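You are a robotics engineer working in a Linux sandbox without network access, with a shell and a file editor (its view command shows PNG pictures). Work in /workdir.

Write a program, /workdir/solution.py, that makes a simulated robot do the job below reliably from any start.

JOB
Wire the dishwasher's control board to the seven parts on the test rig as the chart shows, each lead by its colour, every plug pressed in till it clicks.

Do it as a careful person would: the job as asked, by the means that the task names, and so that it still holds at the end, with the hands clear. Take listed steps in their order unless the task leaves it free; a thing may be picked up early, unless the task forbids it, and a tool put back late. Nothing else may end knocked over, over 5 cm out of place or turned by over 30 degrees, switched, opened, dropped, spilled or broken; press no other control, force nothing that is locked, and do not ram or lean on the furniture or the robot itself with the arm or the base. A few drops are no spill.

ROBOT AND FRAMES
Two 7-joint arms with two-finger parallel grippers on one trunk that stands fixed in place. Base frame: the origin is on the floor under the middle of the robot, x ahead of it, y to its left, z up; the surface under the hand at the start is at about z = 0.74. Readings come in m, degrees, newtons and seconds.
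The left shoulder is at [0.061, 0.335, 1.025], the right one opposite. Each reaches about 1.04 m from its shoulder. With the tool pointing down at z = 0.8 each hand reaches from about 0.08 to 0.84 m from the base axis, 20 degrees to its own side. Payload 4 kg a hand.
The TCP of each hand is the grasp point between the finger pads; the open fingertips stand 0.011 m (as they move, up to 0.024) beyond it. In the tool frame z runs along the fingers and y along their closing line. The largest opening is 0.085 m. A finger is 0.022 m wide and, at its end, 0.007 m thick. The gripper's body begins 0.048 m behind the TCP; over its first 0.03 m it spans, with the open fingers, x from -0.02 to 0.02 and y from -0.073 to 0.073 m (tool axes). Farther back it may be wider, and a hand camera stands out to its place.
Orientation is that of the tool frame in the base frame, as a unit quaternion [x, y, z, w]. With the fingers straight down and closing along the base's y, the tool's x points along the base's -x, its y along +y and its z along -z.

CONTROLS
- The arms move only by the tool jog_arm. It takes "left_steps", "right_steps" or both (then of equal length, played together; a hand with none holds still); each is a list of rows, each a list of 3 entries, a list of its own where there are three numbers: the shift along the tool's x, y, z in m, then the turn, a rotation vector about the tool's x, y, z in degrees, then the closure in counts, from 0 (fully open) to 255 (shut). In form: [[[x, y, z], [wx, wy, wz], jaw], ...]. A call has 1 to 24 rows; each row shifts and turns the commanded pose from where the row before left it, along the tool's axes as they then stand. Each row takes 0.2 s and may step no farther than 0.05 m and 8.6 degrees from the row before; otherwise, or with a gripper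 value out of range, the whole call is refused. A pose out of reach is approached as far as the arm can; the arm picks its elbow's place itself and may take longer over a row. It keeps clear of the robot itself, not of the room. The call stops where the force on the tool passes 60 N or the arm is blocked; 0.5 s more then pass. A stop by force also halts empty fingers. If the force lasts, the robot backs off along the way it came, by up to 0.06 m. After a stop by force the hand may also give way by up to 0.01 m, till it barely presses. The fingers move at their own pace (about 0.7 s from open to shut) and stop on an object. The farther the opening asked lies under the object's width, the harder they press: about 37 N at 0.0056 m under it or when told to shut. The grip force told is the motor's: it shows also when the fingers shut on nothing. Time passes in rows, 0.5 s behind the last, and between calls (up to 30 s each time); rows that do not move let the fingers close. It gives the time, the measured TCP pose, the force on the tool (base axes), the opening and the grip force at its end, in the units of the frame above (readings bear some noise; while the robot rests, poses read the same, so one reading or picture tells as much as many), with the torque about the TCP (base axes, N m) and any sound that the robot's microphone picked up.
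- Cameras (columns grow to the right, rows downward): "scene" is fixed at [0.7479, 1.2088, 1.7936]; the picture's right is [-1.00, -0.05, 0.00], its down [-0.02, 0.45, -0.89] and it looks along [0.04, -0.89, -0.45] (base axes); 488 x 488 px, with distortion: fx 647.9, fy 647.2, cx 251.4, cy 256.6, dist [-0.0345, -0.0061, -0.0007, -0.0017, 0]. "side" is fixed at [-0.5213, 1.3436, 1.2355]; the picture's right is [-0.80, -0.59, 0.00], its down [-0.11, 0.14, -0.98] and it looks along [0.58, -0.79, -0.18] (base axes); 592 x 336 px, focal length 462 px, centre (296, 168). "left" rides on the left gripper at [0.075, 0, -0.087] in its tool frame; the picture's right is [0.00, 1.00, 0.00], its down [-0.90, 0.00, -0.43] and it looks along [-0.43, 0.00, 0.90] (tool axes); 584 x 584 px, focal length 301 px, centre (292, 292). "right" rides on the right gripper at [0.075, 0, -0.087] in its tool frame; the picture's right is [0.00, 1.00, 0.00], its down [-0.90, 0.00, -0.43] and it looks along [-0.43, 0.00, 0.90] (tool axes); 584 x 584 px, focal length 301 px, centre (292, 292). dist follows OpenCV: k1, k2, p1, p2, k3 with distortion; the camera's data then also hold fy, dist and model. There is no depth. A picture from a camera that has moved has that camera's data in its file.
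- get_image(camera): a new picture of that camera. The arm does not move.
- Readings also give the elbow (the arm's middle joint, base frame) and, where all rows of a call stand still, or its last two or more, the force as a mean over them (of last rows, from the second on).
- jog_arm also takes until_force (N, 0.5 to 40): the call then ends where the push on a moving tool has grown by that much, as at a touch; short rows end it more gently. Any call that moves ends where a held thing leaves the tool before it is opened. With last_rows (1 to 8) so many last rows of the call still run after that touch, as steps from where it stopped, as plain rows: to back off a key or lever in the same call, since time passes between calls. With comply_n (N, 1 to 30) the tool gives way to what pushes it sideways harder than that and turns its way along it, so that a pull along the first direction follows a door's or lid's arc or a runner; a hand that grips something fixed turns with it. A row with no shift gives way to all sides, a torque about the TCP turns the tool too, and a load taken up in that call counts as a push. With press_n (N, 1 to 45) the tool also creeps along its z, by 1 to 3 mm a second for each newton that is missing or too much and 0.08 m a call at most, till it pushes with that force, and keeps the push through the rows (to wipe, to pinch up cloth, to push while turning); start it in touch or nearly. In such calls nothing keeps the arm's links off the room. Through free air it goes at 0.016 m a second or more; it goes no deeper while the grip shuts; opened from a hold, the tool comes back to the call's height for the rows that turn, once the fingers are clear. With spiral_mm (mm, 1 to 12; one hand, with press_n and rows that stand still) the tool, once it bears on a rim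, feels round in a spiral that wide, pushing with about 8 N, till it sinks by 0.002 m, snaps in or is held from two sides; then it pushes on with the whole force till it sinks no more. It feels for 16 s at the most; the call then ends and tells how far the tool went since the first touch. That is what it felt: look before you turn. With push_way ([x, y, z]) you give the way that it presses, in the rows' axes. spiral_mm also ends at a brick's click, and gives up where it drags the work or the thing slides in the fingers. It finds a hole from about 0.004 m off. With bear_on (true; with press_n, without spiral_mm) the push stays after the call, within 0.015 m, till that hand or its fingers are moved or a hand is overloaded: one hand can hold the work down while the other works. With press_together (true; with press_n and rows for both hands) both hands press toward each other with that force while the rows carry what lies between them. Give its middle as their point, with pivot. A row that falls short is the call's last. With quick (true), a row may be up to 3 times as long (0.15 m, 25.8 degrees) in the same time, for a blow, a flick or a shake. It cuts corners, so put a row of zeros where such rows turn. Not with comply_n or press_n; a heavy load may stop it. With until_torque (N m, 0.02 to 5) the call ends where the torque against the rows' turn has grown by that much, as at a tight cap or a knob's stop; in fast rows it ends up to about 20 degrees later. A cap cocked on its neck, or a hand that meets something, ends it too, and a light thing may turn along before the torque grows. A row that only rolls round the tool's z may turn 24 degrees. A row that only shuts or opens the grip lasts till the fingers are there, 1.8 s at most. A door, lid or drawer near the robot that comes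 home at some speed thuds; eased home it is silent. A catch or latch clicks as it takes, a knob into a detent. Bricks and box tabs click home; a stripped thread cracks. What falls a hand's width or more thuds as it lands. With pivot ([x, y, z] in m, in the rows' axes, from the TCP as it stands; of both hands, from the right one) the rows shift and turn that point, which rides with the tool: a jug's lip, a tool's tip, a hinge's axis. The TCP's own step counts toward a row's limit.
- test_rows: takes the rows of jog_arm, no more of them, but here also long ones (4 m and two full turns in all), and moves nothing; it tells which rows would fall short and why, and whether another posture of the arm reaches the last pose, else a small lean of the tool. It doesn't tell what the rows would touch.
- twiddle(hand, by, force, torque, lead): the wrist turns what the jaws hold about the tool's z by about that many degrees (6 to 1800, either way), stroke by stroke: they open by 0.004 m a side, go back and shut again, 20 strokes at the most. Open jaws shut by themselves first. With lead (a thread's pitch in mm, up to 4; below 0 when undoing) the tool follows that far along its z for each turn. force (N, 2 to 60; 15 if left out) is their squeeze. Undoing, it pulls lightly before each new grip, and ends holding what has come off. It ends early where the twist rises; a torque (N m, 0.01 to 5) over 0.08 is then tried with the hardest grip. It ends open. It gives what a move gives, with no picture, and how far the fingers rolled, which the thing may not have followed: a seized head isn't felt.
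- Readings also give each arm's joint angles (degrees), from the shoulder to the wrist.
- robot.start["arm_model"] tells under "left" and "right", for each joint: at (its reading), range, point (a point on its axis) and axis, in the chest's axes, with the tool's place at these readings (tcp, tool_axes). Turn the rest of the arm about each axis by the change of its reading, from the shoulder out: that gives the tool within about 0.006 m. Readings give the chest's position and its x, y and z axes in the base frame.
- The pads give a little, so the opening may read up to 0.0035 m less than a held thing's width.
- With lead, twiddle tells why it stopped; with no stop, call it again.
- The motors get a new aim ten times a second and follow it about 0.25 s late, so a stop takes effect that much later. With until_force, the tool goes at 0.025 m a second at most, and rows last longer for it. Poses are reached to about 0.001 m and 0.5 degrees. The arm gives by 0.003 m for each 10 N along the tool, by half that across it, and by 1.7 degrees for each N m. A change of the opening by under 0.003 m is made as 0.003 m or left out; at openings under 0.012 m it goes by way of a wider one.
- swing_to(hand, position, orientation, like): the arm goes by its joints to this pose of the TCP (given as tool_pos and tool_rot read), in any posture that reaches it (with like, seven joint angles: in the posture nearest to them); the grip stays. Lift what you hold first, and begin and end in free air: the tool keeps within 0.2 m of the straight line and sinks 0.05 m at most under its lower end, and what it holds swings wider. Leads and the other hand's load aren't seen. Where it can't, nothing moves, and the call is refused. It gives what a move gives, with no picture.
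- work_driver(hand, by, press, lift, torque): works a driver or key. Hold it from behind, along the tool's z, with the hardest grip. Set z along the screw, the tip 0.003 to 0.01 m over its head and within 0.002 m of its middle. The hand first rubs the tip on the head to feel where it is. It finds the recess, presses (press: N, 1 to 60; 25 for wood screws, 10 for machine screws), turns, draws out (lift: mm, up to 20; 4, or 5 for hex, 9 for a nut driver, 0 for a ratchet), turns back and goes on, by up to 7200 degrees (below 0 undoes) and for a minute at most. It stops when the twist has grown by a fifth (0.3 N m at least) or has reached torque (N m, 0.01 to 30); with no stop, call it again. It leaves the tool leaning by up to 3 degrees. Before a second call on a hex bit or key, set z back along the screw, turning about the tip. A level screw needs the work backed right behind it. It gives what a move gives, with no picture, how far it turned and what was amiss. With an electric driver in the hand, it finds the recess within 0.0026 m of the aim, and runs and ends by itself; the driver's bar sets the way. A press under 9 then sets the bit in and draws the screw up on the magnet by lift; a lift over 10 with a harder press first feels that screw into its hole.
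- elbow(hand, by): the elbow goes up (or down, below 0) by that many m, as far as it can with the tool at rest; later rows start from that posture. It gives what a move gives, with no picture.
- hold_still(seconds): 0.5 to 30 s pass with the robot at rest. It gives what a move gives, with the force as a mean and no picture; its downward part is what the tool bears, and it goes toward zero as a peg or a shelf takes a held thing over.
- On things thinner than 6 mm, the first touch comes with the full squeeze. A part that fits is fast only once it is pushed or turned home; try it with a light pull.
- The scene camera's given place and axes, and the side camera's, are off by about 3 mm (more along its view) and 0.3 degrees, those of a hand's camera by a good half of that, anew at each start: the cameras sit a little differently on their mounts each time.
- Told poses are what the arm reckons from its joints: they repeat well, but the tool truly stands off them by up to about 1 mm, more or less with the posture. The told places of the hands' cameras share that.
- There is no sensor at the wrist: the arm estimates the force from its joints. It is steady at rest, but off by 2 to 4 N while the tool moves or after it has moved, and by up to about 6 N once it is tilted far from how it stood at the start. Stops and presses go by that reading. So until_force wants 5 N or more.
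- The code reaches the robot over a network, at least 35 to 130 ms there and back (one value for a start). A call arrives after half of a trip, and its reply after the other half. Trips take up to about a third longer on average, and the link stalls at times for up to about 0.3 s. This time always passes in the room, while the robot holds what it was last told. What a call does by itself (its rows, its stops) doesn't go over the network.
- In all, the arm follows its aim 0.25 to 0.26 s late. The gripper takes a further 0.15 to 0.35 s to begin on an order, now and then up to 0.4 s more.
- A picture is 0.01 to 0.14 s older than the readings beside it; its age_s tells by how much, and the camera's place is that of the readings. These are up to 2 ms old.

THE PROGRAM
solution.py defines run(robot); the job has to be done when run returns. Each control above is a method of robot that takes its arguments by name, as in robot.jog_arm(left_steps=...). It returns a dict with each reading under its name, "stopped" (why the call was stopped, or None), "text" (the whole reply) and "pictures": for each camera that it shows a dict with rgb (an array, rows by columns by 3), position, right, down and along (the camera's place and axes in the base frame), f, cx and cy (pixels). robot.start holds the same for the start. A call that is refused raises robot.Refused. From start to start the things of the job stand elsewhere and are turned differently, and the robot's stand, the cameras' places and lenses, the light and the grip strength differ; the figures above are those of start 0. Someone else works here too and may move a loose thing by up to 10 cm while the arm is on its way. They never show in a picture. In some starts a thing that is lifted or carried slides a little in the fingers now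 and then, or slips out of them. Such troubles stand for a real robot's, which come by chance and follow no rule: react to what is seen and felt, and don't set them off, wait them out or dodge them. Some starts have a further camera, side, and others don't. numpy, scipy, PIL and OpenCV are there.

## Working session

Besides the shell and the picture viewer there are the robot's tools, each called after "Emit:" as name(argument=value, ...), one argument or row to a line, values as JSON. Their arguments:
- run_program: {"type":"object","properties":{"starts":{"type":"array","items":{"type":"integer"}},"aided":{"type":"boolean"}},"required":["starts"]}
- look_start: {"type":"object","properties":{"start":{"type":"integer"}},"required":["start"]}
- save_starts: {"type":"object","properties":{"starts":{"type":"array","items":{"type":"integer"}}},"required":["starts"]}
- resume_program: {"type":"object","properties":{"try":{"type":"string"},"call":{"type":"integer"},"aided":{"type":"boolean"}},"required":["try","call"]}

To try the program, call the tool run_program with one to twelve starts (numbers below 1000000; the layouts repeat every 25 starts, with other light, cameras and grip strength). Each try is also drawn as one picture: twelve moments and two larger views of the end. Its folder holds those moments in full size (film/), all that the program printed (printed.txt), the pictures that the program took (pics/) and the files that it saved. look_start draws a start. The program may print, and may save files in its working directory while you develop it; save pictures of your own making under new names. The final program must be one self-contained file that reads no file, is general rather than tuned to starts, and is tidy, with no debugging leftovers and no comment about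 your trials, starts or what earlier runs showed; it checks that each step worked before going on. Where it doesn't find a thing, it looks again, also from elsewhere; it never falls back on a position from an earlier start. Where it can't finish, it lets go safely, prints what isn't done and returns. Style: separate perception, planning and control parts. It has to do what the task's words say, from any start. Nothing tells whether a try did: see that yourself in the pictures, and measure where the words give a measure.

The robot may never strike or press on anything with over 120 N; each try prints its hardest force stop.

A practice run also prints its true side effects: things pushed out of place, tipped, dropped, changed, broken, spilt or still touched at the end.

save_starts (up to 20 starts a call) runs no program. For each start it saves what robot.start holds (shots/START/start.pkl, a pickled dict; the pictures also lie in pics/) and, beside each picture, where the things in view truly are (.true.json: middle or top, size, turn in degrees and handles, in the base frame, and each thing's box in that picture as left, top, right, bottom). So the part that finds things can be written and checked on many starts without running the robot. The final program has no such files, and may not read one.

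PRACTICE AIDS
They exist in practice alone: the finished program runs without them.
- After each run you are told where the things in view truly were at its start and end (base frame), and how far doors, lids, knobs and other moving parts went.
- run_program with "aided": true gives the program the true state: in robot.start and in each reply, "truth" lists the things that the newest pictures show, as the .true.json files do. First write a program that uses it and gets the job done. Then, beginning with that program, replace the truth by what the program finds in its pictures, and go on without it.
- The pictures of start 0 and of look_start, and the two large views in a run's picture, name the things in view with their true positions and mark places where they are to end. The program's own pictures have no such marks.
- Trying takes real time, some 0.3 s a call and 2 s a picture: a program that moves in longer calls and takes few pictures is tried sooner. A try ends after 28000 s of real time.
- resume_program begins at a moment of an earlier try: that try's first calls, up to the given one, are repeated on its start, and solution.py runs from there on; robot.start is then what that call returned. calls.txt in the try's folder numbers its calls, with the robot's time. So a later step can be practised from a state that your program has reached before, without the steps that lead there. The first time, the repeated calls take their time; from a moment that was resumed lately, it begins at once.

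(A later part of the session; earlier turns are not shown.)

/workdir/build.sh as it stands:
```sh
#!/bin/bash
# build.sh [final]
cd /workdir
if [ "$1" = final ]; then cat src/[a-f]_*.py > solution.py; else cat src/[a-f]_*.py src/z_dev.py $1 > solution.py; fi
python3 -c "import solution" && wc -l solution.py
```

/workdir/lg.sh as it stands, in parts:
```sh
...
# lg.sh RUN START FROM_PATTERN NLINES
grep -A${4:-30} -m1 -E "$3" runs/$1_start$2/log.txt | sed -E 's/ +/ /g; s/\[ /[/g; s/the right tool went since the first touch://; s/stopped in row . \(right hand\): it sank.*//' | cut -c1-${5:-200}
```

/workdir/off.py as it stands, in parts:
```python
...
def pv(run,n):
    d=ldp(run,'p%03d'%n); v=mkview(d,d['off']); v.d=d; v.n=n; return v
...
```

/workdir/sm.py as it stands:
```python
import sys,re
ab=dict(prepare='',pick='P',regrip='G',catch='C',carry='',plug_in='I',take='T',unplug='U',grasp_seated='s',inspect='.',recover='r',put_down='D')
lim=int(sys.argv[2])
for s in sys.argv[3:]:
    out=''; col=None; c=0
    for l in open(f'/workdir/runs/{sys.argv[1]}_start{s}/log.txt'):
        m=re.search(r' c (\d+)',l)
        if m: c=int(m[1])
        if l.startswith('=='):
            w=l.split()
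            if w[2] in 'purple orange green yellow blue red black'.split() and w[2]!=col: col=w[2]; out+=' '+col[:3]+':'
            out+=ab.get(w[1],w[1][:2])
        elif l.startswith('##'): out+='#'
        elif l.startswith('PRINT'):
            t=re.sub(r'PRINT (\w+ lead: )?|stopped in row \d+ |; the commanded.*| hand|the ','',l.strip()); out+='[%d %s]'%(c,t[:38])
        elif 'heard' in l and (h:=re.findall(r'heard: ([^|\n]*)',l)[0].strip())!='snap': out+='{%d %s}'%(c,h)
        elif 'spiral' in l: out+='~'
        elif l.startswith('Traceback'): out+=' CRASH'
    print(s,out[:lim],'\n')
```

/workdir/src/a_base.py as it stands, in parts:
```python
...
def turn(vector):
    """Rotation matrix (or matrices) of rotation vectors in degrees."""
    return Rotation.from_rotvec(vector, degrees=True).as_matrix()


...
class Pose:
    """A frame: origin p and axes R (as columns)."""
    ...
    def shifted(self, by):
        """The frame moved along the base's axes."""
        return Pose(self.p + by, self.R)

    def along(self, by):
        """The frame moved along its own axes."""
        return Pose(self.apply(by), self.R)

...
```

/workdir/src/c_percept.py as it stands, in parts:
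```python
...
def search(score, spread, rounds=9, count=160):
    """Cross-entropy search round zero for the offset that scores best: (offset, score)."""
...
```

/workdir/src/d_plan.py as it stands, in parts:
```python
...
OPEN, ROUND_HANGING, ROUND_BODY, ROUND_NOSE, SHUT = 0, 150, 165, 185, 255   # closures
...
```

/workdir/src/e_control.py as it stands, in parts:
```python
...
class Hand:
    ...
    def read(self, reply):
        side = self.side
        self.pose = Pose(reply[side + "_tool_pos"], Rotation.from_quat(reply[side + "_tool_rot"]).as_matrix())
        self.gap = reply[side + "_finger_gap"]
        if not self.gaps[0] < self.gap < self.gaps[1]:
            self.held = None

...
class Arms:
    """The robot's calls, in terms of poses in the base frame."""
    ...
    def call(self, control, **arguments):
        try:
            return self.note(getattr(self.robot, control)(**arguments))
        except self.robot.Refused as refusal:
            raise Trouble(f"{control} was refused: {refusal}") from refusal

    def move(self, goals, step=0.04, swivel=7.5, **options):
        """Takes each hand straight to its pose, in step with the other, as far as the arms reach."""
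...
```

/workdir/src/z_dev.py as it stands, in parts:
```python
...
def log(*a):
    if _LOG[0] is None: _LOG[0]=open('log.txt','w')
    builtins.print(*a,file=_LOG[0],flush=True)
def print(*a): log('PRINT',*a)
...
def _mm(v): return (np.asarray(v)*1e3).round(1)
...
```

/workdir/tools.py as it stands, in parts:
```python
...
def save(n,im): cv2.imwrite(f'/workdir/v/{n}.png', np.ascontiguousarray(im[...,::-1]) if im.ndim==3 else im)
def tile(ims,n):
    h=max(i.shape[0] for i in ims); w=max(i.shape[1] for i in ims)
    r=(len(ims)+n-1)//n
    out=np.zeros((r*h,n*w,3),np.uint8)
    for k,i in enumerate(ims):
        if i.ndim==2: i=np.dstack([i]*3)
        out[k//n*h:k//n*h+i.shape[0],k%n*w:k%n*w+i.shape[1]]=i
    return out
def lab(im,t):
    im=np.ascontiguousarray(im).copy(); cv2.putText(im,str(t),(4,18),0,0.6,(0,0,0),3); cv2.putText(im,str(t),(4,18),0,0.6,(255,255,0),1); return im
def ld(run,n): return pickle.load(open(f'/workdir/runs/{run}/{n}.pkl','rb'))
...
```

View /workdir/v/a.png

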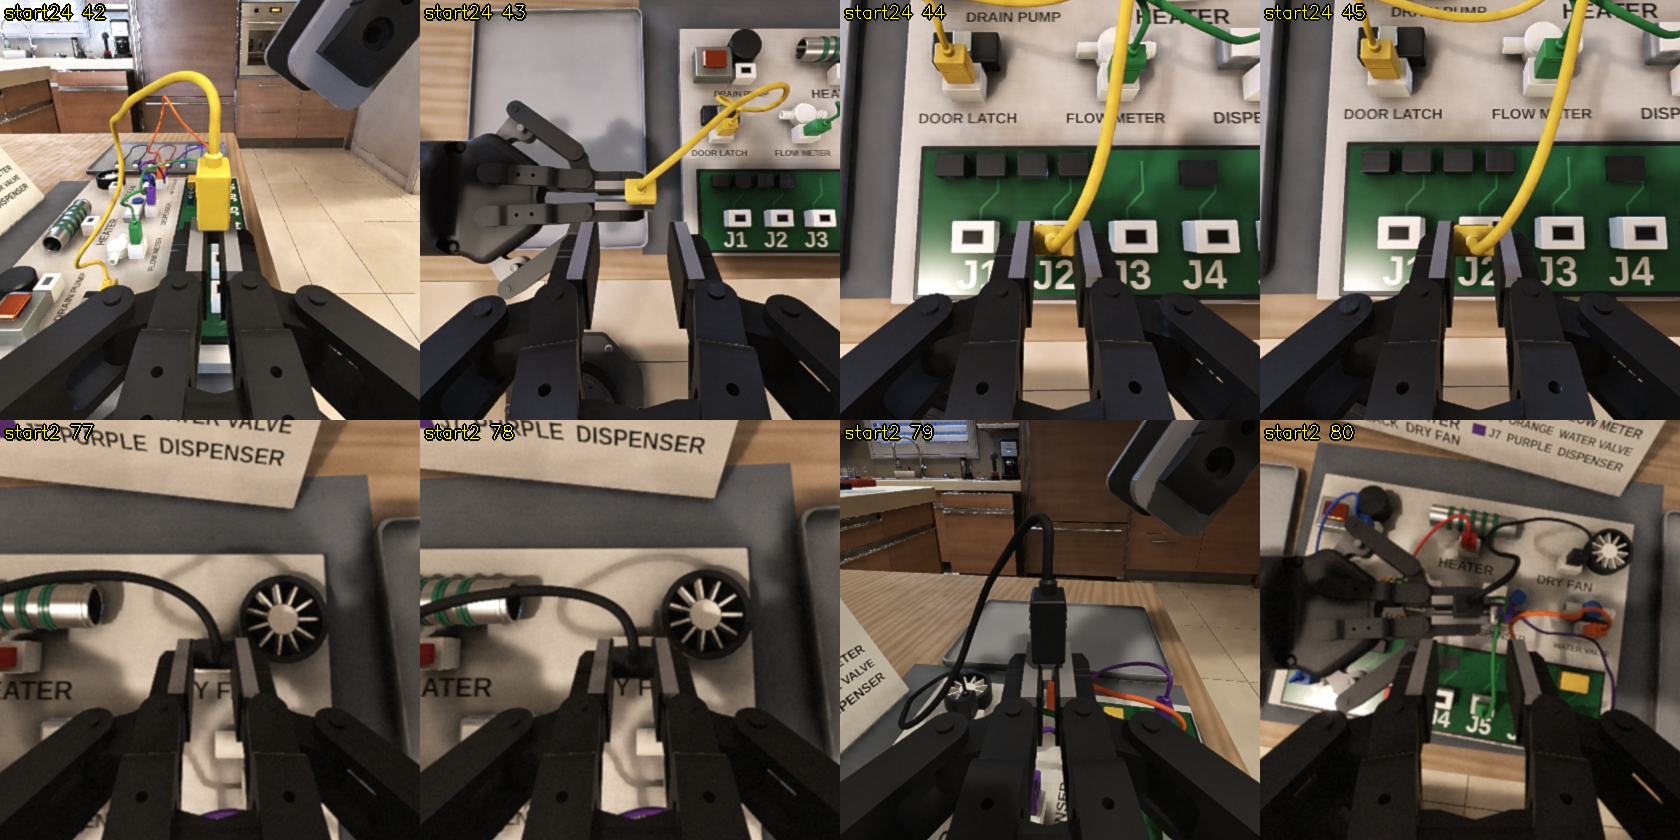

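```bash
cd /workdir && cat > t2.py <<'E'
import re,glob,numpy as np
num=lambda s:np.array([float(x) for x in re.findall(r'-?\d+\.?\d*',s)])
for run in ['014_start5','014_start19','014_start24','014_start2']:
    L=open(f'runs/{run}/log.txt').read().split('== ')
    rigz=None
    for b in L:
        m=re.search(r'rig \[([^\]]*)\]',b)
        if m and rigz is None: rigz=num(m[1])[2]
        if not b.startswith('plug_in'): continue
        name=' '.join(b.split('|')[0].split()[1:])
        seat=rigz-(0 if ' J' in name else 6)
        m=re.search(r'inhand r \[([^\]]*)\]',b); ih=num(m[1]) if m else None
        out=''
        for l in b.split('\n'):
            m=re.search(r"'press_n': (\d+)(, 'sp)?.*?\} \[.*? f \[([^\]]*)\].*plug \[([^\]]*)\] t ([\d.]+)",l)
            if m and m[1]!='2':
                p=num(m[4]); 
                if not out: p0=p
                out+=' | %s%s h%.1f dx%.1f,%.1f f%s%s'%(m[1],'s' if m[2] else '',p[2]-seat,p[0]-p0[0],p[1]-p0[1],num(m[3]).astype(int),'*' if 'snap' in l else '')
        print(run[9:],name[:3],name.split(' ',1)[1][:5],ih,re.sub(r' +',' ',out)[:150])
E
python3 t2.py
```

```text
5 pur dispe [ 0.3 -0.6  0.2]  | 10 h8.5 dx0.0,0.0 f[-3 1 10] | 35s h0.3 dx-0.9,-0.7 f[ 3 0 -5]*
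5 pur J7 [0.2 0.8 1.4]  | 10 h9.7 dx0.0,0.0 f[-3 1 10] | 35s h0.2 dx-1.0,-0.5 f[-1 0 2]*
5 ora water None  | 10 h7.4 dx0.0,0.0 f[-4 2 12] | 35s h-1.3 dx-2.7,-0.7 f[-3 0 1]*
5 ora J6 None  | 10 h8.3 dx0.0,0.0 f[-4 0 10] | 35s h-0.6 dx-0.4,-1.3 f[-2 0 4]*
5 gre flow  [0.2 0.7 0.4]  | 10 h8.3 dx0.0,0.0 f[-6 -1 10] | 35s h-1.1 dx0.3,-0.5 f[-3 2 2]*
5 gre J5 [0.  0.2 2.5]  | 10 h7.6 dx0.0,0.0 f[-3 0 9] | 35s h1.7 dx1.1,-0.5 f[-2 1 1]*
5 yel door  [-0.2  0.6  0.6]  | 10 h6.3 dx0.0,0.0 f[-5 -2 10] | 45 h-3.7 dx1.9,-0.5 f[-3 0 4]*
5 yel J2 [-1.5 -0.   0.4]  | 10 h6.6 dx0.0,0.0 f[-3 -3 10] | 45 h-3.1 dx2.0,0.1 f[-12 -2 43]*
5 blu drain [ 0.2 -0.   0.6]  | 10 h6.4 dx0.0,0.0 f[-4 -1 10] | 45 h-3.4 dx3.3,0.0 f[-3 0 3]*
5 blu J1 [-0.5  0.2 -0.7]  | 10 h4.1 dx0.0,0.0 f[-4 0 8] | 45 h-3.2 dx1.2,-0.2 f[-12 -3 43]*
5 red heate [-1.  -0.4  0.6]  | 10 h5.0 dx0.0,0.0 f[-4 -1 9] | 45 h-3.4 dx2.7,-0.2 f[-3 0 3]*
5 red J3 [ 0.6  0.4 -0.4]  | 10 h8.5 dx0.0,0.0 f[-5 -2 10] | 35s h-1.3 dx-1.1,0.5 f[-2 0 0]*
5 bla dry f None  | 10 h7.3 dx0.0,0.0 f[-6 1 10] | 35s h-1.6 dx-0.1,-0.9 f[-2 -1 2]*
5 bla J4 None  | 10 h3.8 dx0.0,0.0 f[-5 -1 9] | 45 h-3.0 dx0.7,0.5 f[-16 -1 44]*
19 pur dispe [-0.9 -0.7 -0.3]  | 10 h5.9 dx0.0,0.0 f[-1 1 10] | 45 h-3.1 dx1.9,-0.5 f[1 3 4]*
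19 pur J7 [-1.4 -0.3  0.8]  | 10 h7.1 dx0.0,0.0 f[2 1 9] | 35s h5.3 dx0.1,-0.6 f[0 0 9] | 45 h-2.6 dx1.5,-0.6 f[-9 4 44]*
19 ora water None  | 10 h6.1 dx0.0,0.0 f[0 0 8] | 45 h-1.0 dx0.2,-0.2 f[-10 4 44]*
19 ora J6 None  | 10 h7.5 dx0.0,0.0 f[0 2 9] | 35s h5.2 dx-0.1,-0.9 f[ 2 -1 10] | 45 h-2.8 dx1.0,-0.9 f[0 1 6]*
19 gre flow  [-1.1  0.1 -1.4]  | 10 h5.9 dx0.0,0.0 f[-2 1 8] | 45 h-3.1 dx1.4,-0.2 f[-15 2 42]*
19 gre J5 [-0.7  0.5  2.6]  | 10 h9.4 dx0.0,0.0 f[-4 3 9] | 35s h3.9 dx-0.4,-0.1 f[4 1 2] | 45 h-1.5 dx2.7,-0.2 f[-8 5 39]*
19 yel door  [ 0.5 -0.2 -0.3]  | 10 h8.4 dx0.0,0.0 f[-1 0 10] | 35s h-0.8 dx-2.7,0.6 f[2 2 4]*
19 yel J2 [-2.   0.2 -0. ]  | 10 h7.0 dx0.0,0.0 f[0 0 9] | 35s h-0.1 dx0.9,0.4 f[2 2 3]*
19 blu drain [-0.3  0.1  0.2]  | 10 h6.6 dx0.0,0.0 f[-2 1 9] | 45 h-3.2 dx1.9,-0.5 f[-2 2 5]*
19 blu J1 [-0.7  0.8  0.8]  | 10 h6.6 dx0.0,0.0 f[-1 1 8] | 45 h-2.8 dx1.4,-0.7 f[-8 -2 39]*
19 red heate [-1.8  0.1 -1.3]  | 10 h4.8 dx0.0,0.0 f[-2 2 8] | 45 h-2.9 dx0.8,0.2 f[-18 2 40]*
19 red J3 [-0.2  0.3 -0.6]  | 10 h7.3 dx0.0,0.0 f[-2 1 11] | 35s h-0.8 dx1.6,-0.5 f[1 1 1]*
19 bla dry f None  | 10 h5.6 dx0.0,0.0 f[0 1 8] | 45 h-3.3 dx1.0,0.1 f[-12 5 38]*
19 bla J4 None  | 10 h7.7 dx0.0,0.0 f[-1 2 10] | 35s h-1.0 dx1.1,-1.0 f[3 1 2]*
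24 pur dispe [-0.3  0.4 -0.1]  | 10 h8.2 dx0.0,0.0 f[-3 2 10] | 35s h0.2 dx2.2,0.2 f[-2 2 5]*
24 pur J7 [-1.   0.5  2.1]  | 10 h10.8 dx0.0,0.0 f[-2 3 10] | 35s h1.9 dx0.9,0.8 f[1 3 4]*
24 ora water None  | 10 h6.9 dx0.0,0.0 f[-4 3 10] | 45 h-0.7 dx2.1,-0.2 f[-17 7 41]*
24 ora J6 None  | 10 h9.7 dx0.0,0.0 f[-2 3 10] | 35s h2.6 dx0.8,-0.5 f[0 2 4]*
24 gre flow  [-0.4  0.1  0.1]  | 10 h6.9 dx0.0,0.0 f[-2 1 9] | 45 h-3.0 dx1.7,-0.7 f[-16 1 39]*
24 gre J5 [-0.7 -0.   1.2]  | 10 h7.3 dx0.0,0.0 f[0 1 8] | 35s h1.9 dx0.4,-0.1 f[2 1 3]*
24 yel door  [-0.8  0.2  0.3]  | 10 h8.4 dx0.0,0.0 f[0 1 9] | 35s h4.9 dx-0.3,-0.8 f[0 1 5] | 45 h-0.6 dx3.2,-0.4 f[-10 0 40]*
24 yel J2 [-0.2  0.6  3.1]  | 10 h10.8 dx0.0,0.0 f[-1 1 9] | 35s h10.0 dx-1.6,-1.0 f[ 1 -1 8] | 10 h10.6 dx-1.1,-0.9 f[-3 2 10] | 35s h10.0 dx-2.7,-1.3 f[ 1 -2 9]
24 blu drain [-0.3 -0.3 -0.1]  | 10 h7.4 dx0.0,0.0 f[0 0 9] | 35s h4.8 dx-0.7,-0.7 f[-1 2 4] | 45 h-1.1 dx3.7,-0.2 f[-9 1 36]*
24 blu J1 [-0.2 -0.5  0.8]  | 10 h7.0 dx0.0,0.0 f[-1 2 8] | 35s h1.4 dx0.0,-0.1 f[1 2 2]*
24 red heate [ 0.4  0.4 -0.3]  | 10 h7.4 dx0.0,0.0 f[-2 2 9] | 35s h-0.2 dx1.4,0.4 f[-1 2 5]*
24 red J3 [-1.2 -0.2 -0.4]  | 10 h8.5 dx0.0,0.0 f[-1 1 10] | 35s h1.0 dx1.2,-0.1 f[0 1 2]*
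24 bla dry f None  | 10 h8.0 dx0.0,0.0 f[-2 3 9] | 35s h0.9 dx0.7,-0.1 f[-1 1 5]*
24 bla J4 None  | 10 h6.4 dx0.0,0.0 f[0 2 8] | 45 h-1.9 dx0.7,-0.2 f[-8 3 42]*
2 pur dispe [ 0.3 -0.4 -0.7]  | 10 h6.7 dx0.0,0.0 f[-5 2 9] | 45 h-2.8 dx1.4,0.6 f[-15 5 40]*
2 pur J7 [-1.3  0.2  0.3]  | 10 h9.5 dx0.0,0.0 f[-6 3 11] | 35s h0.8 dx0.9,0.7 f[-4 2 4]*
2 ora water None  | 10 h6.9 dx0.0,0.0 f[-10 2 10] | 45 h-1.1 dx1.6,0.6 f[-23 6 41]*
2 ora J6 None  | 10 h4.3 dx0.0,0.0 f[-3 2 8] | 45 h-2.3 dx1.8,0.9 f[-14 5 45]*
2 gre flow  [0.4 0.1 0.8]  | 10 h6.0 dx0.0,0.0 f[-7 3 10] | 45 h-3.2 dx2.6,-0.2 f[-18 -1 40]*
2 gre J5 [0.3 0.2 1. ]  | 10 h7.1 dx0.0,0.0 f[-6 2 8] | 35s h1.9 dx-0.1,-0.5 f[0 1 0]*
2 yel door  [-1.   0.7 -0.3]  | 10 h4.8 dx0.0,0.0 f[-5 0 8] | 45 h-3.1 dx1.7,-0.1 f[-16 -1 43]*
2 yel J2 [-0.5  0.1  0.5]  | 10 h7.4 dx0.0,0.0 f[-7 1 10] | 35s h0.4 dx1.2,-0.1 f[-2 0 2]*
2 blu drain [ 2.  -0.3  0.6]  | 10 h9.1 dx0.0,0.0 f[-7 1 10] | 35s h-0.9 dx-0.7,-0.3 f[-4 3 0]*
2 blu J1 [ 0.5 -0.1 -1.1]  | 10 h9.2 dx0.0,0.0 f[-4 3 11] | 35s h0.0 dx-0.4,-2.1 f[-1 4 -1]*
2 red heate [ 0.4 -0.4  0.7]  | 10 h7.0 dx0.0,0.0 f[-8 2 9] | 35s h-0.4 dx2.0,0.1 f[-4 1 2]*
2 red J3 [-0.8  0.5  0.1]  | 10 h7.9 dx0.0,0.0 f[-4 0 10] | 35s h0.6 dx0.9,0.2 f[-2 1 3]*
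2 bla dry f None  | 10 h6.7 dx0.0,0.0 f[-6 2 9] | 45 h-3.2 dx4.5,-0.3 f[-14 4 34] | 10 h1.5 dx2.4,-0.3 f[-2 0 5] | 35s h-2.8 dx2.4,-0.8 f[-3 3 4] | 45 h-2.7 dx2.4,-0.9
```

```bash
cd /workdir && python3 sm.py 014 1500 0 9; grep -n "== catch\|pic .* l" runs/014_start0/log.txt | cut -c1-60 | head -40 | tr '\n' ';'; echo;  grep -n "== catch\|pic .* l" runs/014_start9/log.txt | cut -c1-40 | head -70 | tr '\n' ';'
```

```text
0  pur:PGCIT#[70 forced drop]r.Us{82 pop}C[87 free purple plug was not seen]rC[95 free purple plug was not seen]rC[103 free purple plug was not seen]rC[111 free purple plug was not seen]rC[119 free purple plug was not seen]rC[127 free purple plug was not seen]Dr. ora:PGCI~TI~. gre:PG#{220 thud}[222 forced drop]r.PGC[268 free green plug was not seen]rC[276 free green plug was not seen]rC[284 free green plug was not seen]rC[292 free green plug was not seen]rC[300 free green plug was not seen]rC[308 free green plug was not seen]Dr. yel:PG[330 (right): force on tool passed its limi]rG[338 (right): held thing left tool]rG[346 (right): held thing left tool]rG[357 (right): held thing left tool]rG[368 (right): held thing left tool]rG[379 (right): held thing left tool]r[380 (right): held thing left tool]Dr. blu:PGC#{427 thud}[429 forced drop]rC[442 left missed plug]rC[455 left missed plug]rCI~TI. red:PGCITI. bla:PGCIT#[633 forced drop]r.Us{645 pop}C[650 free black plug was not seen]rC[658 free black plug was not seen]rC[666 free black plug was not seen]rC[674 free black plug was not seen]rC[682 free black plug was not seen]rC[690 free black plug was not seen]Dr.[701 Not done: purple lead is not plugged i][701 Not done: green lead is not plugged in][701 Not done: yellow lead is not plugged i][701 Not done: black lead is not plugged in] 

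9  pur:PGC#{40 thud, thud}[42 forced drop]r.P[73 a pose is out of reach]r.P[89 (right): force on tool changed by as m]r.P[118 a pose is out of reach]r.P[134 (right): force on tool changed by as m]r.P[162 (right): force on tool changed by as m]r.P[178 (right): force on tool changed by as m]Dr. ora:PGC#[222 forced drop]rTC[240 free orange plug was not seen]rC[248 free orange plug was not seen]rC[256 free orange plug was not seen]rC[264 free orange plug was not seen]rC[272 free orange plug was not seen]rC[280 free orange plug was not seen]Dr. gre:PGCITI~. yel:PGCI~T#[421 forced drop]r.Us{433 pop}C[438 free yellow plug was not seen]rC[446 free yellow plug was not seen]rC[454 free yellow plug was not seen]rC[462 free yellow plug was not seen]rC[470 free yellow plug was not seen]rC[478 free yellow plug was not seen]Dr. blu:PG#{501 thud}[503 forced drop]r.PGCI~TI. red:PG#{595 thud, thud}[597 forced drop]r.PGC[657 left missed plug]rC[672 left missed plug]rCI~T[699 (left): held thing left tool]r.Us{714 pop}C[719 free red plug was not seen]rC[727 free red plug was not seen]rC[735 free red plug was not seen]Dr. bla:PG[773 a pose is out of reach]rT[778 a pose is out of reach]rT[783 a pose is out of reach]rT[788 a pose is out of reach]rT[793 a pose is out of reach]rT[798 a pose is out of reach]rT[803 a pose is out of reach]D{805 thud}r[808 Stopped: (left): arm was blocked]D[808 Not done: purple lead is not plugged i][808 Not done: orange lead is not plugged i][808 Not done: yellow lead is n 

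3:   pic 1 l  ;32:   pic 6 l  inhand r [-0.1  0.5  0.4] ;46:== catch purple | t 55.6 call 36 wall 84;51:   pic 8 l  inhand r [ 0.4  0.  -1.7] ;54:   pic 9 l  inhand r [ 0.2  0.1 -1.9] ;72:   pic 10 r  inhand l [0.3 3.3 0.2] inhand r [-0.2  0.4 -;83:   pic 11 l  inhand l [0.2 3.4 0.2] ;84:   pic 12 r  inhand l [0.2 3.4 0.2] ;119:== catch purple | t 110.1 call 82 wall 196;125:   pic 14 l  inhand r [0.2 0.2 0.8] ;128:   pic 15 l  inhand r [ 0.3 -0.3  0.9] ;139:== catch purple | t 135.2 call 91 wall 251;144:   pic 16 l  inhand r [1.  0.2 1. ] ;147:   pic 17 l  inhand r [0.9 0.4 0.8] ;158:== catch purple | t 146.7 call 99 wall 271;163:   pic 18 l  inhand r [1.  0.3 1.2] ;166:   pic 19 l  inhand r [ 1.  -0.   1.1] ;177:== catch purple | t 158.5 call 107 wall 294;182:   pic 20 l  inhand r [0.9 0.1 1. ] ;185:   pic 21 l  inhand r [ 0.9 -0.1  0.9] ;196:== catch purple | t 170.0 call 115 wall 313;201:   pic 22 l  inhand r [ 0.9 -0.5  1.2] ;204:   pic 23 l  inhand r [0.9 0.4 1.2] ;215:== catch purple | t 182.1 call 123 wall 334;220:   pic 24 l  inhand r [ 0.9 -0.4  1.7] ;223:   pic 25 l  inhand r [ 0.9 -0.2  1.6] ;264:   pic 28 l  ;277:== catch orange | t 249.1 call 164 wall 443;282:   pic 30 l  ;285:   pic 31 l  ;313:   pic 33 l  ;407:   pic 42 l  inhand r [-5.5  0.1 -3.7] ;421:== catch green | t 384.0 call 264 wall 688;426:   pic 44 l  inhand r [ 0.4 -0.4  0.5] ;429:   pic 45 l  inhand r [ 0.3 -0.5  0.5] ;440:== catch green | t 393.8 call 272 wall 706;445:   pic 46 l  inhand r [ 0.2  0.6 -0.2] ;448:   pic 47 l  inhand r [ 0.3 -0.5 -0. ] ;459:== catch green | t 404.9 call 280 wall 725;464:   pic 48 l  inhand r [0.8 0.2 0.1] ;
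3:   pic 1 l  ;34:   pic 6 l  inhand r [-1.1  0.2  0.4];47:== catch purple | t 57.5 call 37 wall;290:   pic 34 l  ;303:== catch orange | t 316.0 call 209 w;308:   pic 36 l  ;311:   pic 37 l  ;336:   pic 38 l  ;346:== catch orange | t 345.2 call 235 w;352:   pic 40 l  ;355:   pic 41 l  ;366:== catch orange | t 364.1 call 244 w;371:   pic 42 l  ;374:   pic 43 l  ;385:== catch orange | t 375.3 call 252 w;390:   pic 44 l  ;393:   pic 45 l  ;404:== catch orange | t 386.6 call 260 w;409:   pic 46 l  ;412:   pic 47 l  ;423:== catch orange | t 397.4 call 268 w;428:   pic 48 l  ;431:   pic 49 l  ;442:== catch orange | t 408.5 call 276 w;447:   pic 50 l  ;450:   pic 51 l  ;493:   pic 54 l  inhand r [-0.7  0.8  1.;507:== catch green | t 478.9 call 320 wa;512:   pic 56 l  inhand r [ 0.1  0.3 -0.;515:   pic 57 l  inhand r [ 0.1  0.  -0.;533:   pic 58 r  inhand l [-0.4  1.4  0.;544:   pic 59 l  inhand l [-0.3  1.3 -0.;545:   pic 60 r  inhand l [-0.3  1.3 -0.;592:   pic 64 l  inhand r [-0.2  0.4  0.;605:== catch yellow | t 568.9 call 388 w;610:   pic 66 l  inhand r [-0.6  0.3  0.;613:   pic 67 l  inhand r [-0.8  0.7  0.;630:   pic 68 r  inhand l [-0.4  5.1  0.;641:   pic 69 l  inhand l [-0.4  5.2  0.;642:   pic 70 r  inhand l [-0.4  5.2  0.;677:== catch yellow | t 632.5 call 433 w;683:   pic 72 l  inhand r [ 0.  -0.  -1.;686:   pic 73 l  inhand r [ 1.   0.3 -1.;697:== catch yellow | t 655.5 call 442 w;702:   pic 74 l  inhand r [ 0.7  0.1 -1.;705:   pic 75 l  inhand r [ 0.7  0.3 -1.;716:== catch yellow | t 666.2 call 450 w;721:   pic 76 l  inhand r [ 0.9  0.7 -1.;724:   pic 77 l  inhand r [ 0.8  0.1 -1.;735:== catch yellow | t 677.7 call 458 w;740:   pic 78 l  inhand r [ 0.   0.2 -1.;743:   pic 79 l  inhand r [ 0.1  0.2 -0.;754:== catch yellow | t 689.7 call 466 w;759:   pic 80 l  inhand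 r [ 0.9  0.  -1.;762:   pic 81 l  inhand r [ 0.9  0.3 -1.;773:== catch yellow | t 702.7 call 474 w;778:   pic 82 l  inhand r [ 0.9  0.3 -1.;781:   pic 83 l  inhand r [ 0.9  0.2 -1.;858:   pic 89 l  inhand r [-1.2  0.1 -0.;872:== catch blue | t 807.3 call 540 wal;877:   pic 91 l  inhand r [-0.8  0.6  0.;880:   pic 92 l  inhand r [-0.8 -0.4  1.;897:   pic 93 r  inhand l [-0.3 -2.   0.;909:   pic 94 l  inhand l [-0.4 -1.8  0.;910:   pic 95 r  inhand l [-0.4 -1.8  0.;1006:   pic 105 l  inhand r [-0.9  0.7 -;1019:== catch red | t 960.5 call 646 wal;1024:   pic 107 l  inhand r [ 1.2  0.2 -;1027:   pic 108 l  inhand r [ 0.2  0.5 -;1034:   pic 109 l  inhand r [0.5 0.2 0.1;
```

```bash
cd /workdir && cat > t1.py <<'E'
from off import *
ims=[]
for run,ns in (('014_start0',(8,14,24,44)),('014_start24',(47,)),('014_start9',(40,72,107))):
    for n in ns:
        v=pv(run,n); ims.append(lab(cv2.resize((v.rgb*255).astype(np.uint8),(420,420),interpolation=cv2.INTER_AREA),f'{run[4:]} {n}'))
save('a',tile(ims,4))
E
python3 t1.py
```

```text
(no output)
```

View /workdir/v/a.png

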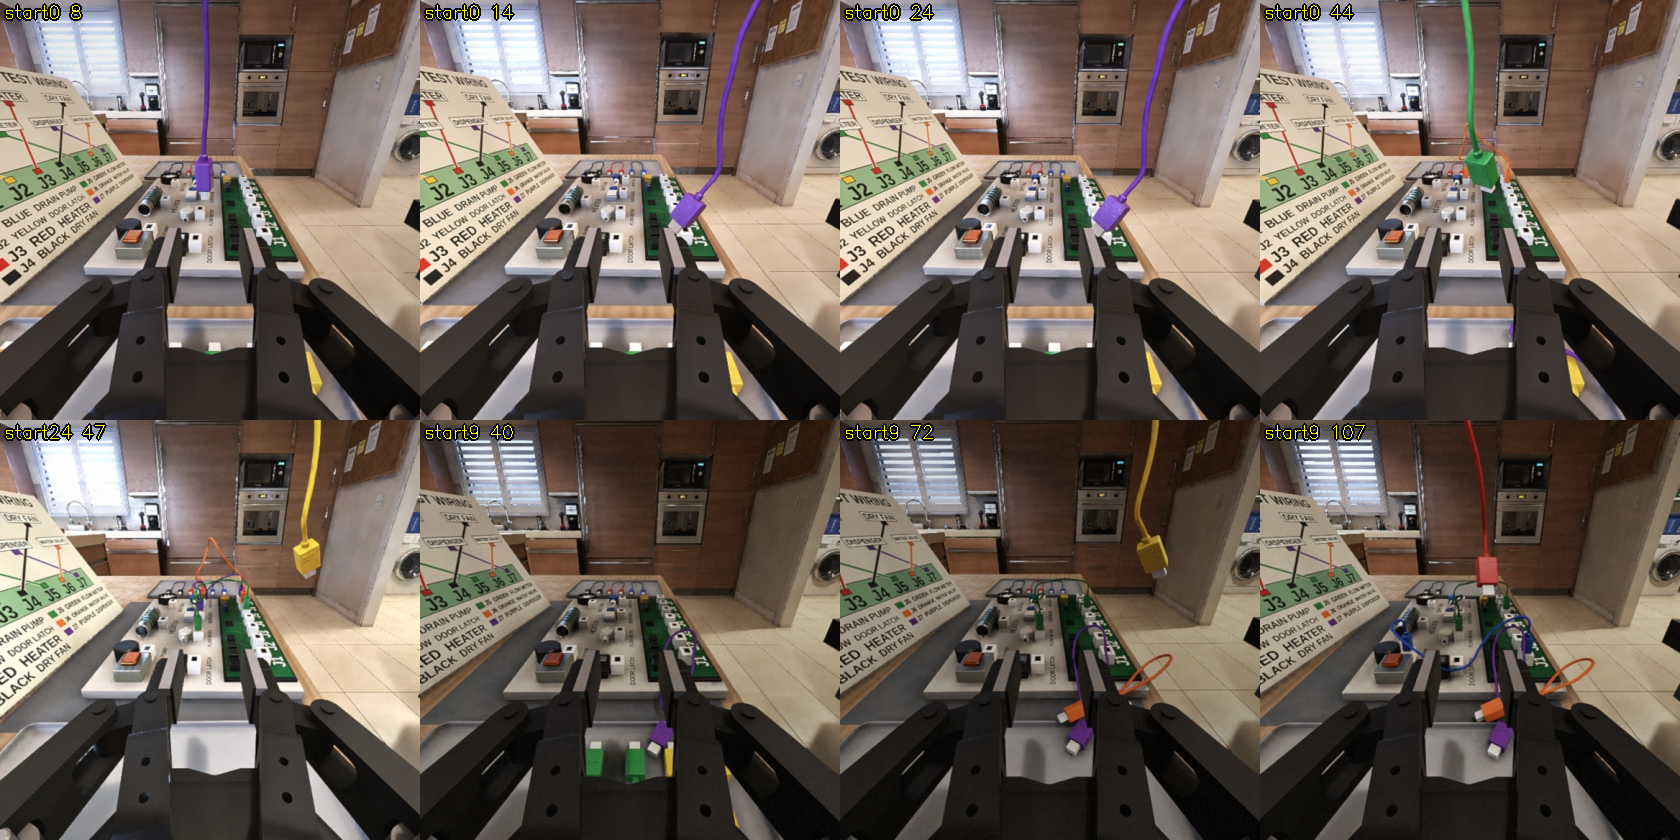

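```bash
cd /workdir && grep -B14 -m1 "c 699 " runs/014_start9/log.txt | sed -E 's/ +/ /g; s/\[ /[/g' | cut -c1-210; echo; for s in 2 24; do grep -B3 -m1 "held thing left" runs/012_start$s/log.txt | sed -E 's/ +/ /g; s/\[ /[/g' | cut -c1-250; done
```

```text
 mv r 255 [736.7 -382.6 964.6] q [134 -67 86 86 90 70 -45] f [0. 3. 0.] gap 0.0168 t 1017.1 c 689 stops so far: 1, the hardest at 60 N
 mv l 255 [659.8 -264. 912.3] q [11 86 -43 46 114 -50 -51] f [-0. -0. 1.] gap 0.0055 t 1018.2 c 690 stops so far: 1, the hardest at 60 N
 mv r 255 [737.7 -381. 903.2] q [134 -72 90 90 97 66 -49] f [-1. 2. 0.] gap 0.0168 t 1018.2 c 690 stops so far: 1, the hardest at 60 N
== plug_in red heater | t 1018.2 call 690 wall 2008
 mv r 255 [736.5 -381.1 833.4] q [134 -77 95 93 104 62 -54] f [-1. 1. 3.] gap 0.0168 t 1019.5 c 691 stops so far: 1, the hardest at 60 N
 pic 116 r inhand l [0.1 -4.4 -4.7] inhand r [0.2 -0.1 -0.5] 
 fit [116] 0.57 [750. -380.3 804.5] d [0.2 -0.7 -0.2] [0. -0. -0.] vs truth [0. 0.7 -0.3] tilt 2 yaw 0.0
 mv r 255 [736.5 -381.2 816.8] q [134 -79 96 94 106 61 -54] f [-1. 2. 3.] gap 0.0168 t 1020.7 c 693 stops so far: 1, the hardest at 60 N
 mv r 255 {'press_n': 10} [737.7 -381.1 811. ] q [134 -80 96 94 107 61 -55] f [-2. 2. 9.] gap 0.0168 plug [751.1 -380.7 782. ] t 1022.5 c 694 stops so far: 1, the hardest at 60 N
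 mv r 255 {'press_n': 35, 'spiral_mm': 4} [735.2 -381.8 802.5] q [132 -81 97 99 115 59 -62] f [-1. 2. 5.] gap 0.0168 plug [750.6 -381.3 774.5] t 1031.6 c 695 the right tool went since the first touch: [-0.0023,
 mv r 255 {'press_n': 2} [735.2 -381.7 802.5] q [132 -81 97 99 115 59 -62] f [1. 2. 2.] gap 0.0168 plug [750.6 -381.2 774.5] t 1033.4 c 696 stops so far: 1, the hardest at 60 N
 mv r 165 [735.1 -381.6 802.9] q [132 -81 97 99 115 59 -62] f [1. 2. 2.] gap 0.0296 t 1034.5 c 697 stops so far: 1, the hardest at 60 N
 mv r 165 [668.9 -383.9 889.2] q [126 -71 90 109 106 63 -65] f [2. 1. 0.] gap 0.0296 t 1036.1 c 698 stops so far: 1, the hardest at 60 N
== take red | t 1036.1 call 698 wall 2067
 mv r 165 [619.3 -384. 993.6] q [121 -60 78 106 85 71 -56] f [0. 3. 0.] gap 0.0296 t 1037.4 c 699 stops so far: 1, the hardest at 60 N | stopped in row 3 (left hand): the held thing left the tool; the commanded

 mv r [0.755 -0.656 0.772] err [0.7 0.2 1.2] 0.3 q [-28 73 -16 29 17 66 -68] f [-0.9 1.3 -2.6] gap 0.0297 t 542.9 c 310 
 stay r 255 {} gap 0.018 fl [1. 4.6 3.7] fr [-1.2 1.5 -2.9] plug t 544.2 c 311 
== regrip black t 544.2 call 311 wall 1106
 mv r [0.755 -0.655 0.803] err [0.1 -0.1 -0.4] 0.1 q [-28 72 -16 28 16 69 -67] f [-0.2 3.1 -2. ] gap 0.0 t 545.4 c 312 stopped in row 2 (right hand): the held thing left the tool; the commanded pose is now the measured one
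 stay r 255 {} gap 0.0176 fl [2. 1.4 -1.6] fr [1.2 0.3 1. ] plug t 125.0 c 69 
== regrip red t 125.0 call 69 wall 212
 mv r [0.683 -0.734 0.802] err [-1.1 0.2 0.1] 0.0 q [-35 72 -13 26 12 76 -59] f [0.3 1. -1.2] gap 0.0176 t 126.0 c 70 
 mv r [0.616 -0.203 1.141] err [52.6 -521.7 -208.5] 95.4 q [-37 58 -17 35 15 76 -56] f [-0.3 0.7 0.7] gap 0.0 t 127.6 c 71 stopped in row 5 (right hand): the held thing left the tool; the commanded pose is now the measured one
```

```bash
cd /workdir && for a in "5 334" "2 183" "2 264"; do set -- $a; grep -B13 -m1 "c $2 " runs/014_start$1/log.txt | sed -E 's/ +/ /g; s/\[ /[/g; s/q \[[^]]*\]//; s/ t [0-9.]+//' | cut -c1-130; echo; done
```

```text
 fit [51] 0.44 [661.6 -147. 864.2] d [3.8 -1.3 2.9] [-1. 1. -1.] yaw 0 vs truth [-4.5 -19.9 -8.6] tilt 4 yaw 119.0
 fit [51] 0.77 [666.3 -133. 869.3] d [-4.8 -16.8 -2.2] [2. 1. 12.] yaw -57 vs truth [0. -6.1 -3.6] tilt 4 yaw 119.0
 fit [51] 0.67 [665.6 -135. 869.5] d [15. -3.9 -2.4] [2. 1. -17.] yaw 61 vs truth [-0.2 -8.3 -3.3] tilt 4 yaw 119.0
 fit [51] 0.66 [667.1 -138.9 865.7] d [9.4 9.4 1.4] [-1. 0. -27.] yaw -62 vs truth [1. -12. -7.1] tilt 4 yaw 119.0
 mv l 150 [665.1 -92.7 855.7]  f [2. 3. 0.] gap 0.0347 c 329 stops so far: 1, the hardest at 60 N
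 pic 52 l inhand r [-0.2 0.3 -0. ] 
 fit [52] 0.72 [671.6 -132.1 870.8] d [5.3 -0.9 -1.5] [1. 1. 36.] yaw -35 vs truth [-0.5 -3.2 -2. ] tilt 5 yaw 120.0
 fit [52] 0.92 [671.9 -130.6 871.9] d [2.3 -5.7 -2.6] [2. -0. 24.] yaw -69 vs truth [-0.3 -1.8 -0.9] tilt 5 yaw 120.0
 fit [52] 0.80 [671.9 -133.5 871.4] d [3.6 4.4 -2.1] [0. 2. -2.] yaw 46 vs truth [-0.2 -4.8 -1.4] tilt 5 yaw 120.0
 fit [52] 0.92 [671.9 -130.2 872. ] d [2.9 5.6 -2.8] [-1. 1. -19.] yaw -71 vs truth [-0.3 -1.3 -0.8] tilt 5 yaw 120.0
 mv l 150 [679.1 -92.8 861. ]  f [3. 2. 1.] gap 0.0347 c 331 stops so far: 1, the hardest at 60 N
 mv l 150 [674.4 -118.1 858.3]  f [2. 1. 1.] gap 0.0347 c 332 stops so far: 1, the hardest at 60 N
 mv l 150 [673.5 -119.4 859.8]  f [2. 1. 1.] gap 0.0347 c 333 stops so far: 1, the hardest at 60 N
 mv l 255 [673.5 -119.4 859.9]  f [2. 1. 1.] gap 0.0112 c 334 stops so far: 1, the hardest at 60 N

 mv r 255 [596.1 -121.3 1154.9]  f [-3. -1. 1.] gap 0.0172 c 176 
 mv l 150 [656.8 -39.1 868.3]  f [0. 3. 2.] gap 0.0348 c 177 
 mv r 255 [596.8 -122.4 1154.2]  f [-2. 1. 1.] gap 0.0172 c 177 
 pic 28 l inhand r [0.7 -0.6 1.4] 
 fit [28] 0.88 [661.4 -118.9 881.7] d [4.4 -3.1 -0.7] [1. -1. 0.] yaw 0 vs truth [-0.4 3.9 0.8] tilt 5 yaw -2.0
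 mv l 150 [661.6 -78.1 869.5]  f [1. 4. 2.] gap 0.0348 c 179 
 pic 29 l inhand r [0.7 0.4 1.3] 
 fit [29] 0.84 [661.6 -120.9 881.4] d [0.2 2. 0.3] [0. -1. 3.] yaw -2 vs truth [-0.3 2. 0.6] tilt 5 yaw -2.0
 fit [29] 0.83 [661.6 -121.5 881.2] d [1.9 1.7 0.5] [-0. -1. -41.] yaw -3 vs truth [-0.3 1.4 0.4] tilt 5 yaw -2.0
 fit [29] 0.82 [662.3 -121.6 881.1] d [-1.3 2.5 0.6] [1. 0. 40.] yaw 4 vs truth [0.4 1.3 0.3] tilt 5 yaw -2.0
 fit [29] 0.39 [664.4 -118.4 881.7] d [0.5 2.9 -0. ] [-1. -1. 2.] yaw 88 vs truth [2.2 4.6 0.9] tilt 5 yaw -2.0
 mv l 150 [661.5 -84. 868.4]  f [1. 6. 2.] gap 0.0348 c 181 
 mv l 150 [661.7 -110.1 869.6]  f [1. 4. 3.] gap 0.0348 c 182 
 mv l 255 [661.7 -110. 869.7]  f [1. 4. 3.] gap 0.0121 c 183 

 mv l 150 [657.8 -41.3 869.5]  f [-0. 5. 3.] gap 0.0348 c 257 
 mv r 255 [596.5 -122.4 1154.1]  f [-3. 1. -0.] gap 0.0172 c 257 
 pic 40 l inhand r [-0.9 0.5 -0.7] 
 fit [40] 0.89 [660.8 -115.3 881.8] d [3.8 -7.1 -0.8] [1. -1. 2.] yaw -1 vs truth [0. 7.5 2. ] tilt 5 yaw -1.0
 mv l 150 [660.4 -74. 869.2]  f [1. 5. 2.] gap 0.0348 c 259 
 pic 41 l inhand r [-0.8 0.3 -0.9] 
 fit [41] 0.86 [659.8 -118.4 881.2] d [-1.1 3.1 0.6] [-0. 1. -5.] yaw 5 vs truth [0.6 4.7 2.4] tilt 5 yaw -1.0
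 fit [41] 0.81 [658.9 -119.3 880.8] d [1.5 4.2 1. ] [-0. -1. -37.] yaw -7 vs truth [-0. 3.7 2. ] tilt 5 yaw -1.0
 fit [41] 0.79 [660.1 -121.6 880.5] d [-5. 3.9 1.3] [0. 1. 37.] yaw 7 vs truth [0.9 1.3 1.7] tilt 5 yaw -1.0
 fit [41] 0.48 [661.9 -115.2 881.7] d [0.2 1. 0.1] [-1. -1. -1.] yaw -88 vs truth [2.7 7.9 2.9] tilt 5 yaw -1.0
 mv l 150 [660.1 -81.7 868.9]  f [0. 4. 2.] gap 0.0348 c 261 
 mv l 150 [658.9 -107. 868. ]  f [1. 6. 4.] gap 0.0348 c 262 
 mv l 150 [660.4 -107.5 868.4]  f [-0. 5. 3.] gap 0.0348 c 263 
 mv l 255 [660.4 -107.5 868.5]  f [-0. 5. 3.] gap 0.0121 c 264 
```

```bash
cd /workdir && cat > t3.py <<'E'
from off import *
import re
for run in ('014_start0','014_start9','014_start24'):
    last=None
    n=0
    while True:
        n+=1
        try: d=ld(run,'p%03d'%n)
        except: break
        if d['step']!='catch': continue
        T=[t for t in d['truth'] or [] if t['name']==d['colour']+' harness plug']
        T=sorted(T,key=lambda t:t['centre'][2])
        if not T: continue
        t=T[0]; key=(d['colour'],t.get('tilt',0)>10)
        if t.get('tilt',0)>10 or T[0]['centre'][2]>0.9:
            if n%2==0: print(run[9:],n,d['colour'],int(d['time_s']),np.round((np.array(t['centre'])-d['right_tool_pos'])*1e3),t.get('tilt'),t.get('yaw'),end=' ; ')
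    print()
print(t)
E
python3 t3.py
```

```text
0 14 purple 127 [  15.   12. -291.] 29 48.0 ; 0 16 purple 139 [  15.   17. -291.] 29 48.0 ; 0 18 purple 151 [  14.   17. -291.] 29 49.0 ; 0 20 purple 162 [  15.   17. -291.] 29 48.0 ; 0 22 purple 174 [  15.   17. -291.] 29 49.0 ; 0 24 purple 186 [  15.   18. -290.] 29 49.0 ; 0 44 green 386 [  52.   20. -254.] 32 52.0 ; 0 46 green 397 [  45.   19. -257.] 32 53.0 ; 0 48 green 409 [  46.   20. -257.] 32 52.0 ; 0 50 green 421 [  45.   19. -258.] 32 52.0 ; 0 52 green 432 [  44.   19. -258.] 32 52.0 ; 0 54 green 444 [  45.   19. -258.] 32 52.0 ; 0 72 blue 642 [  50.   13. -265.] 19 -180.0 ; 0 74 blue 659 [  55.    8. -264.] 21 179.0 ; 0 76 blue 677 [  55.    8. -264.] 21 179.0 ; 
9 72 yellow 649 [ -27.  -18. -237.] 35 -111.0 ; 9 74 yellow 659 [ -32.   -8. -237.] 36 -114.0 ; 9 76 yellow 670 [ -32.   -9. -237.] 36 -114.0 ; 9 78 yellow 682 [ -32.   -8. -237.] 36 -114.0 ; 9 80 yellow 694 [ -32.   -8. -237.] 36 -114.0 ; 9 82 yellow 707 [ -32.   -8. -237.] 36 -114.0 ; 9 108 red 964 [  44.  -22. -251.] 32 101.0 ; 9 110 red 982 [  41.  -22. -253.] 31 102.0 ; 9 112 red 987 [  28.  -36. -252.] 32 76.0 ; 9 114 red 1005 [  40.  -22. -253.] 31 100.0 ; 9 118 red 1076 [  19. -152. -245.] 27 36.0 ; 9 120 red 1088 [  21. -156. -253.] 22 34.0 ; 9 122 red 1100 [  22. -157. -254.] 25 30.0 ; 
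24 18 orange 169 [ 14.   0. -22.] 1 -179.0 ; 24 48 yellow 493 [ -24.  -26. -238.] 38 -77.0 ; 24 50 yellow 505 [ -25.  -26. -238.] 38 -77.0 ; 24 52 yellow 517 [ -26.  -25. -238.] 38 -76.0 ; 24 54 yellow 530 [ -27.  -23. -239.] 38 -78.0 ; 24 56 yellow 542 [ -26.  -22. -238.] 38 -78.0 ; 24 58 yellow 555 [ -26.  -21. -239.] 37 -78.0 ; 
{'name': 'red harness plug', 'centre': [0.661, -0.197, 0.892], 'size': [0.012, 0.017, 0.033], 'yaw': -167.0, 'tilt': 5, 'foot_top_z': [0.874, 0.909]}
```

```bash
cd /workdir && cat > x1.py <<'E'

def run(robot):
    arms=Arms(robot); L,R=arms.hands; R.jaw=SHUT; L.jaw=ROUND_HANGING
    def see(tag):
        arms.call('hold_still',seconds=2)
        r=arms.call('get_image',camera='left')
        T=sorted([t for t in r['truth'] if t['name']=='yellow harness plug'],key=lambda t:t['centre'][2])
        builtins.print(tag,[(_mm(np.array(t['centre'])-R.pose.p).astype(int).tolist(),t.get('tilt'),t.get('yaw')) for t in T[:1]])
    def rows(ds,**k):
        arms.call('jog_arm',right_steps=[[(R.pose.R.T@np.array(d)).tolist(),[0,0,0],SHUT] for d in ds],**k)
    arms.move({L:L.pose.along(-0.1*Z)})
    arms.move({R:R.pose.shifted(0.08*Z)})
    see('start')
    home=R.pose
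    rows([[0,0,.045],[0,0,-.045]]*6); see('v45')
    arms.move({R:Pose(home.p,turn(-50*Y)@home.R)}); see('pitched')
    arms.move({R:home}); see('back')
    rows([[0,0,-.1],[0,0,.1]]*5,quick=True); see('v100')
    rows([[0,.045,0],[0,.045,0],[0,-.045,0],[0,-.045,0]]*3); see('h45')
    rows([[0,.1,0],[0,-.1,0]]*4,quick=True); see('h100')
    rows([[0,0,-.14],[0,0,0],[0,0,.14],[0,0,0]]*4,quick=True); see('v140')
E
./build.sh x1.py
```

```text
1077 solution.py
```

Emit:
resume_program(
  try="014_start24",
  call=311,
  aided=true,
)

```text
start 24: the program ran to its end; ended at 545 s after 25 calls; force stops 0; side effects: tr yellow lead a is still touched; picture: runs/015_start24/film.png
truly, at the start (base frame, m): yellow harness lead middle [0.594, -0.068, 0.747]; yellow harness plug middle [0.576, -0.164, 0.75], turned -98.0 degrees; yellow harness plug middle [0.614, -0.164, 0.75], turned -88.0 degrees; blue harness lead middle [0.632, -0.825, 0.747]; blue harness plug middle [0.613, -0.729, 0.75], turned -90.0 degrees; blue harness plug middle [0.651, -0.729, 0.75], turned -92.0 degrees; green harness lead middle [0.666, -0.068, 0.747]; green harness plug middle [0.648, -0.164, 0.75], turned -92.0 degrees; green harness plug middle [0.686, -0.163, 0.75], turned -95.0 degrees; red harness lead middle [0.703, -0.825, 0.747]; red harness plug middle [0.685, -0.729, 0.75], turned -88.0 degrees; red harness plug middle [0.723, -0.729, 0.75], turned -88.0 degrees; purple harness lead middle [0.738, -0.067, 0.747]; purple harness plug middle [0.72, -0.163, 0.75], turned -98.0 degrees; purple harness plug middle [0.758, -0.163, 0.75], turned -88.0 degrees; black harness lead middle [0.776, -0.825, 0.747]
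truly, at the end (base frame, m): yellow harness lead middle [0.6, -0.207, 1.153]; yellow harness plug middle [0.61, -0.204, 1.212], turned -179.0 degrees; yellow harness plug middle [0.569, -0.227, 0.995], turned -78.0 degrees; blue harness lead middle [0.632, -0.825, 0.747]; blue harness plug middle [0.613, -0.729, 0.75], turned -90.0 degrees; blue harness plug middle [0.651, -0.729, 0.75], turned -92.0 degrees; green harness lead middle [0.654, -0.46, 0.827]; green harness plug middle [0.68, -0.394, 0.782], turned 180.0 degrees; green harness plug middle [0.58, -0.489, 0.788], turned 1.0 degrees; red harness lead middle [0.703, -0.825, 0.747]; red harness plug middle [0.685, -0.729, 0.75], turned -88.0 degrees; red harness plug middle [0.723, -0.729, 0.75], turned -88.0 degrees; purple harness lead middle [0.65, -0.558, 0.812]; purple harness plug middle [0.68, -0.495, 0.782], turned 180.0 degrees; purple harness plug middle [0.579, -0.582, 0.788], turned 1.0 degrees; black harness lead middle [0.776, -0.825, 0.747]
start [([-28, -23, -238], 38, -79.0)]
v45 [([-27, -23, -237], 38, -78.0)]
pitched [([-26, -14, -234], 37, -108.0)]
back [([-25, -20, -238], 37, -80.0)]
v100 [([-27, -23, -237], 39, -79.0)]
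h45 [([-29, -38, -235], 41, -75.0)]
h100 [([-23, -31, -237], 38, -77.0)]
v140 [([-27, -23, -238], 38, -78.0)]
```

```bash
cd /workdir && ls runs/015_start24/film; python3 -c "
from tools import *
import glob
fs=sorted(glob.glob('runs/015_start24/film/*'))
print([(f[-22:],cv2.imread(f).shape) for f in fs[-4:]])"
```

```text
00_0s.png
01_32s.png
02_57s.png
03_80s.png
04_114s.png
05_145s.png
06_192s.png
07_239s.png
08_298s.png
09_369s.png
10_456s.png
11_545s.png
[('art24/film/08_298s.png', (400, 640, 3)), ('art24/film/09_369s.png', (400, 640, 3)), ('art24/film/10_456s.png', (400, 640, 3)), ('art24/film/11_545s.png', (400, 640, 3))]
```

```bash
cd /workdir && python3 -c "
from tools import *
a=cv2.imread('runs/015_start24/film/11_545s.png')[...,::-1]
b=cv2.imread('runs/015_start24/film.png')[...,::-1]; print(b.shape)
save('a',b[-b.shape[1]*400//1280:])"
```

```text
(1000, 1280, 3)
```

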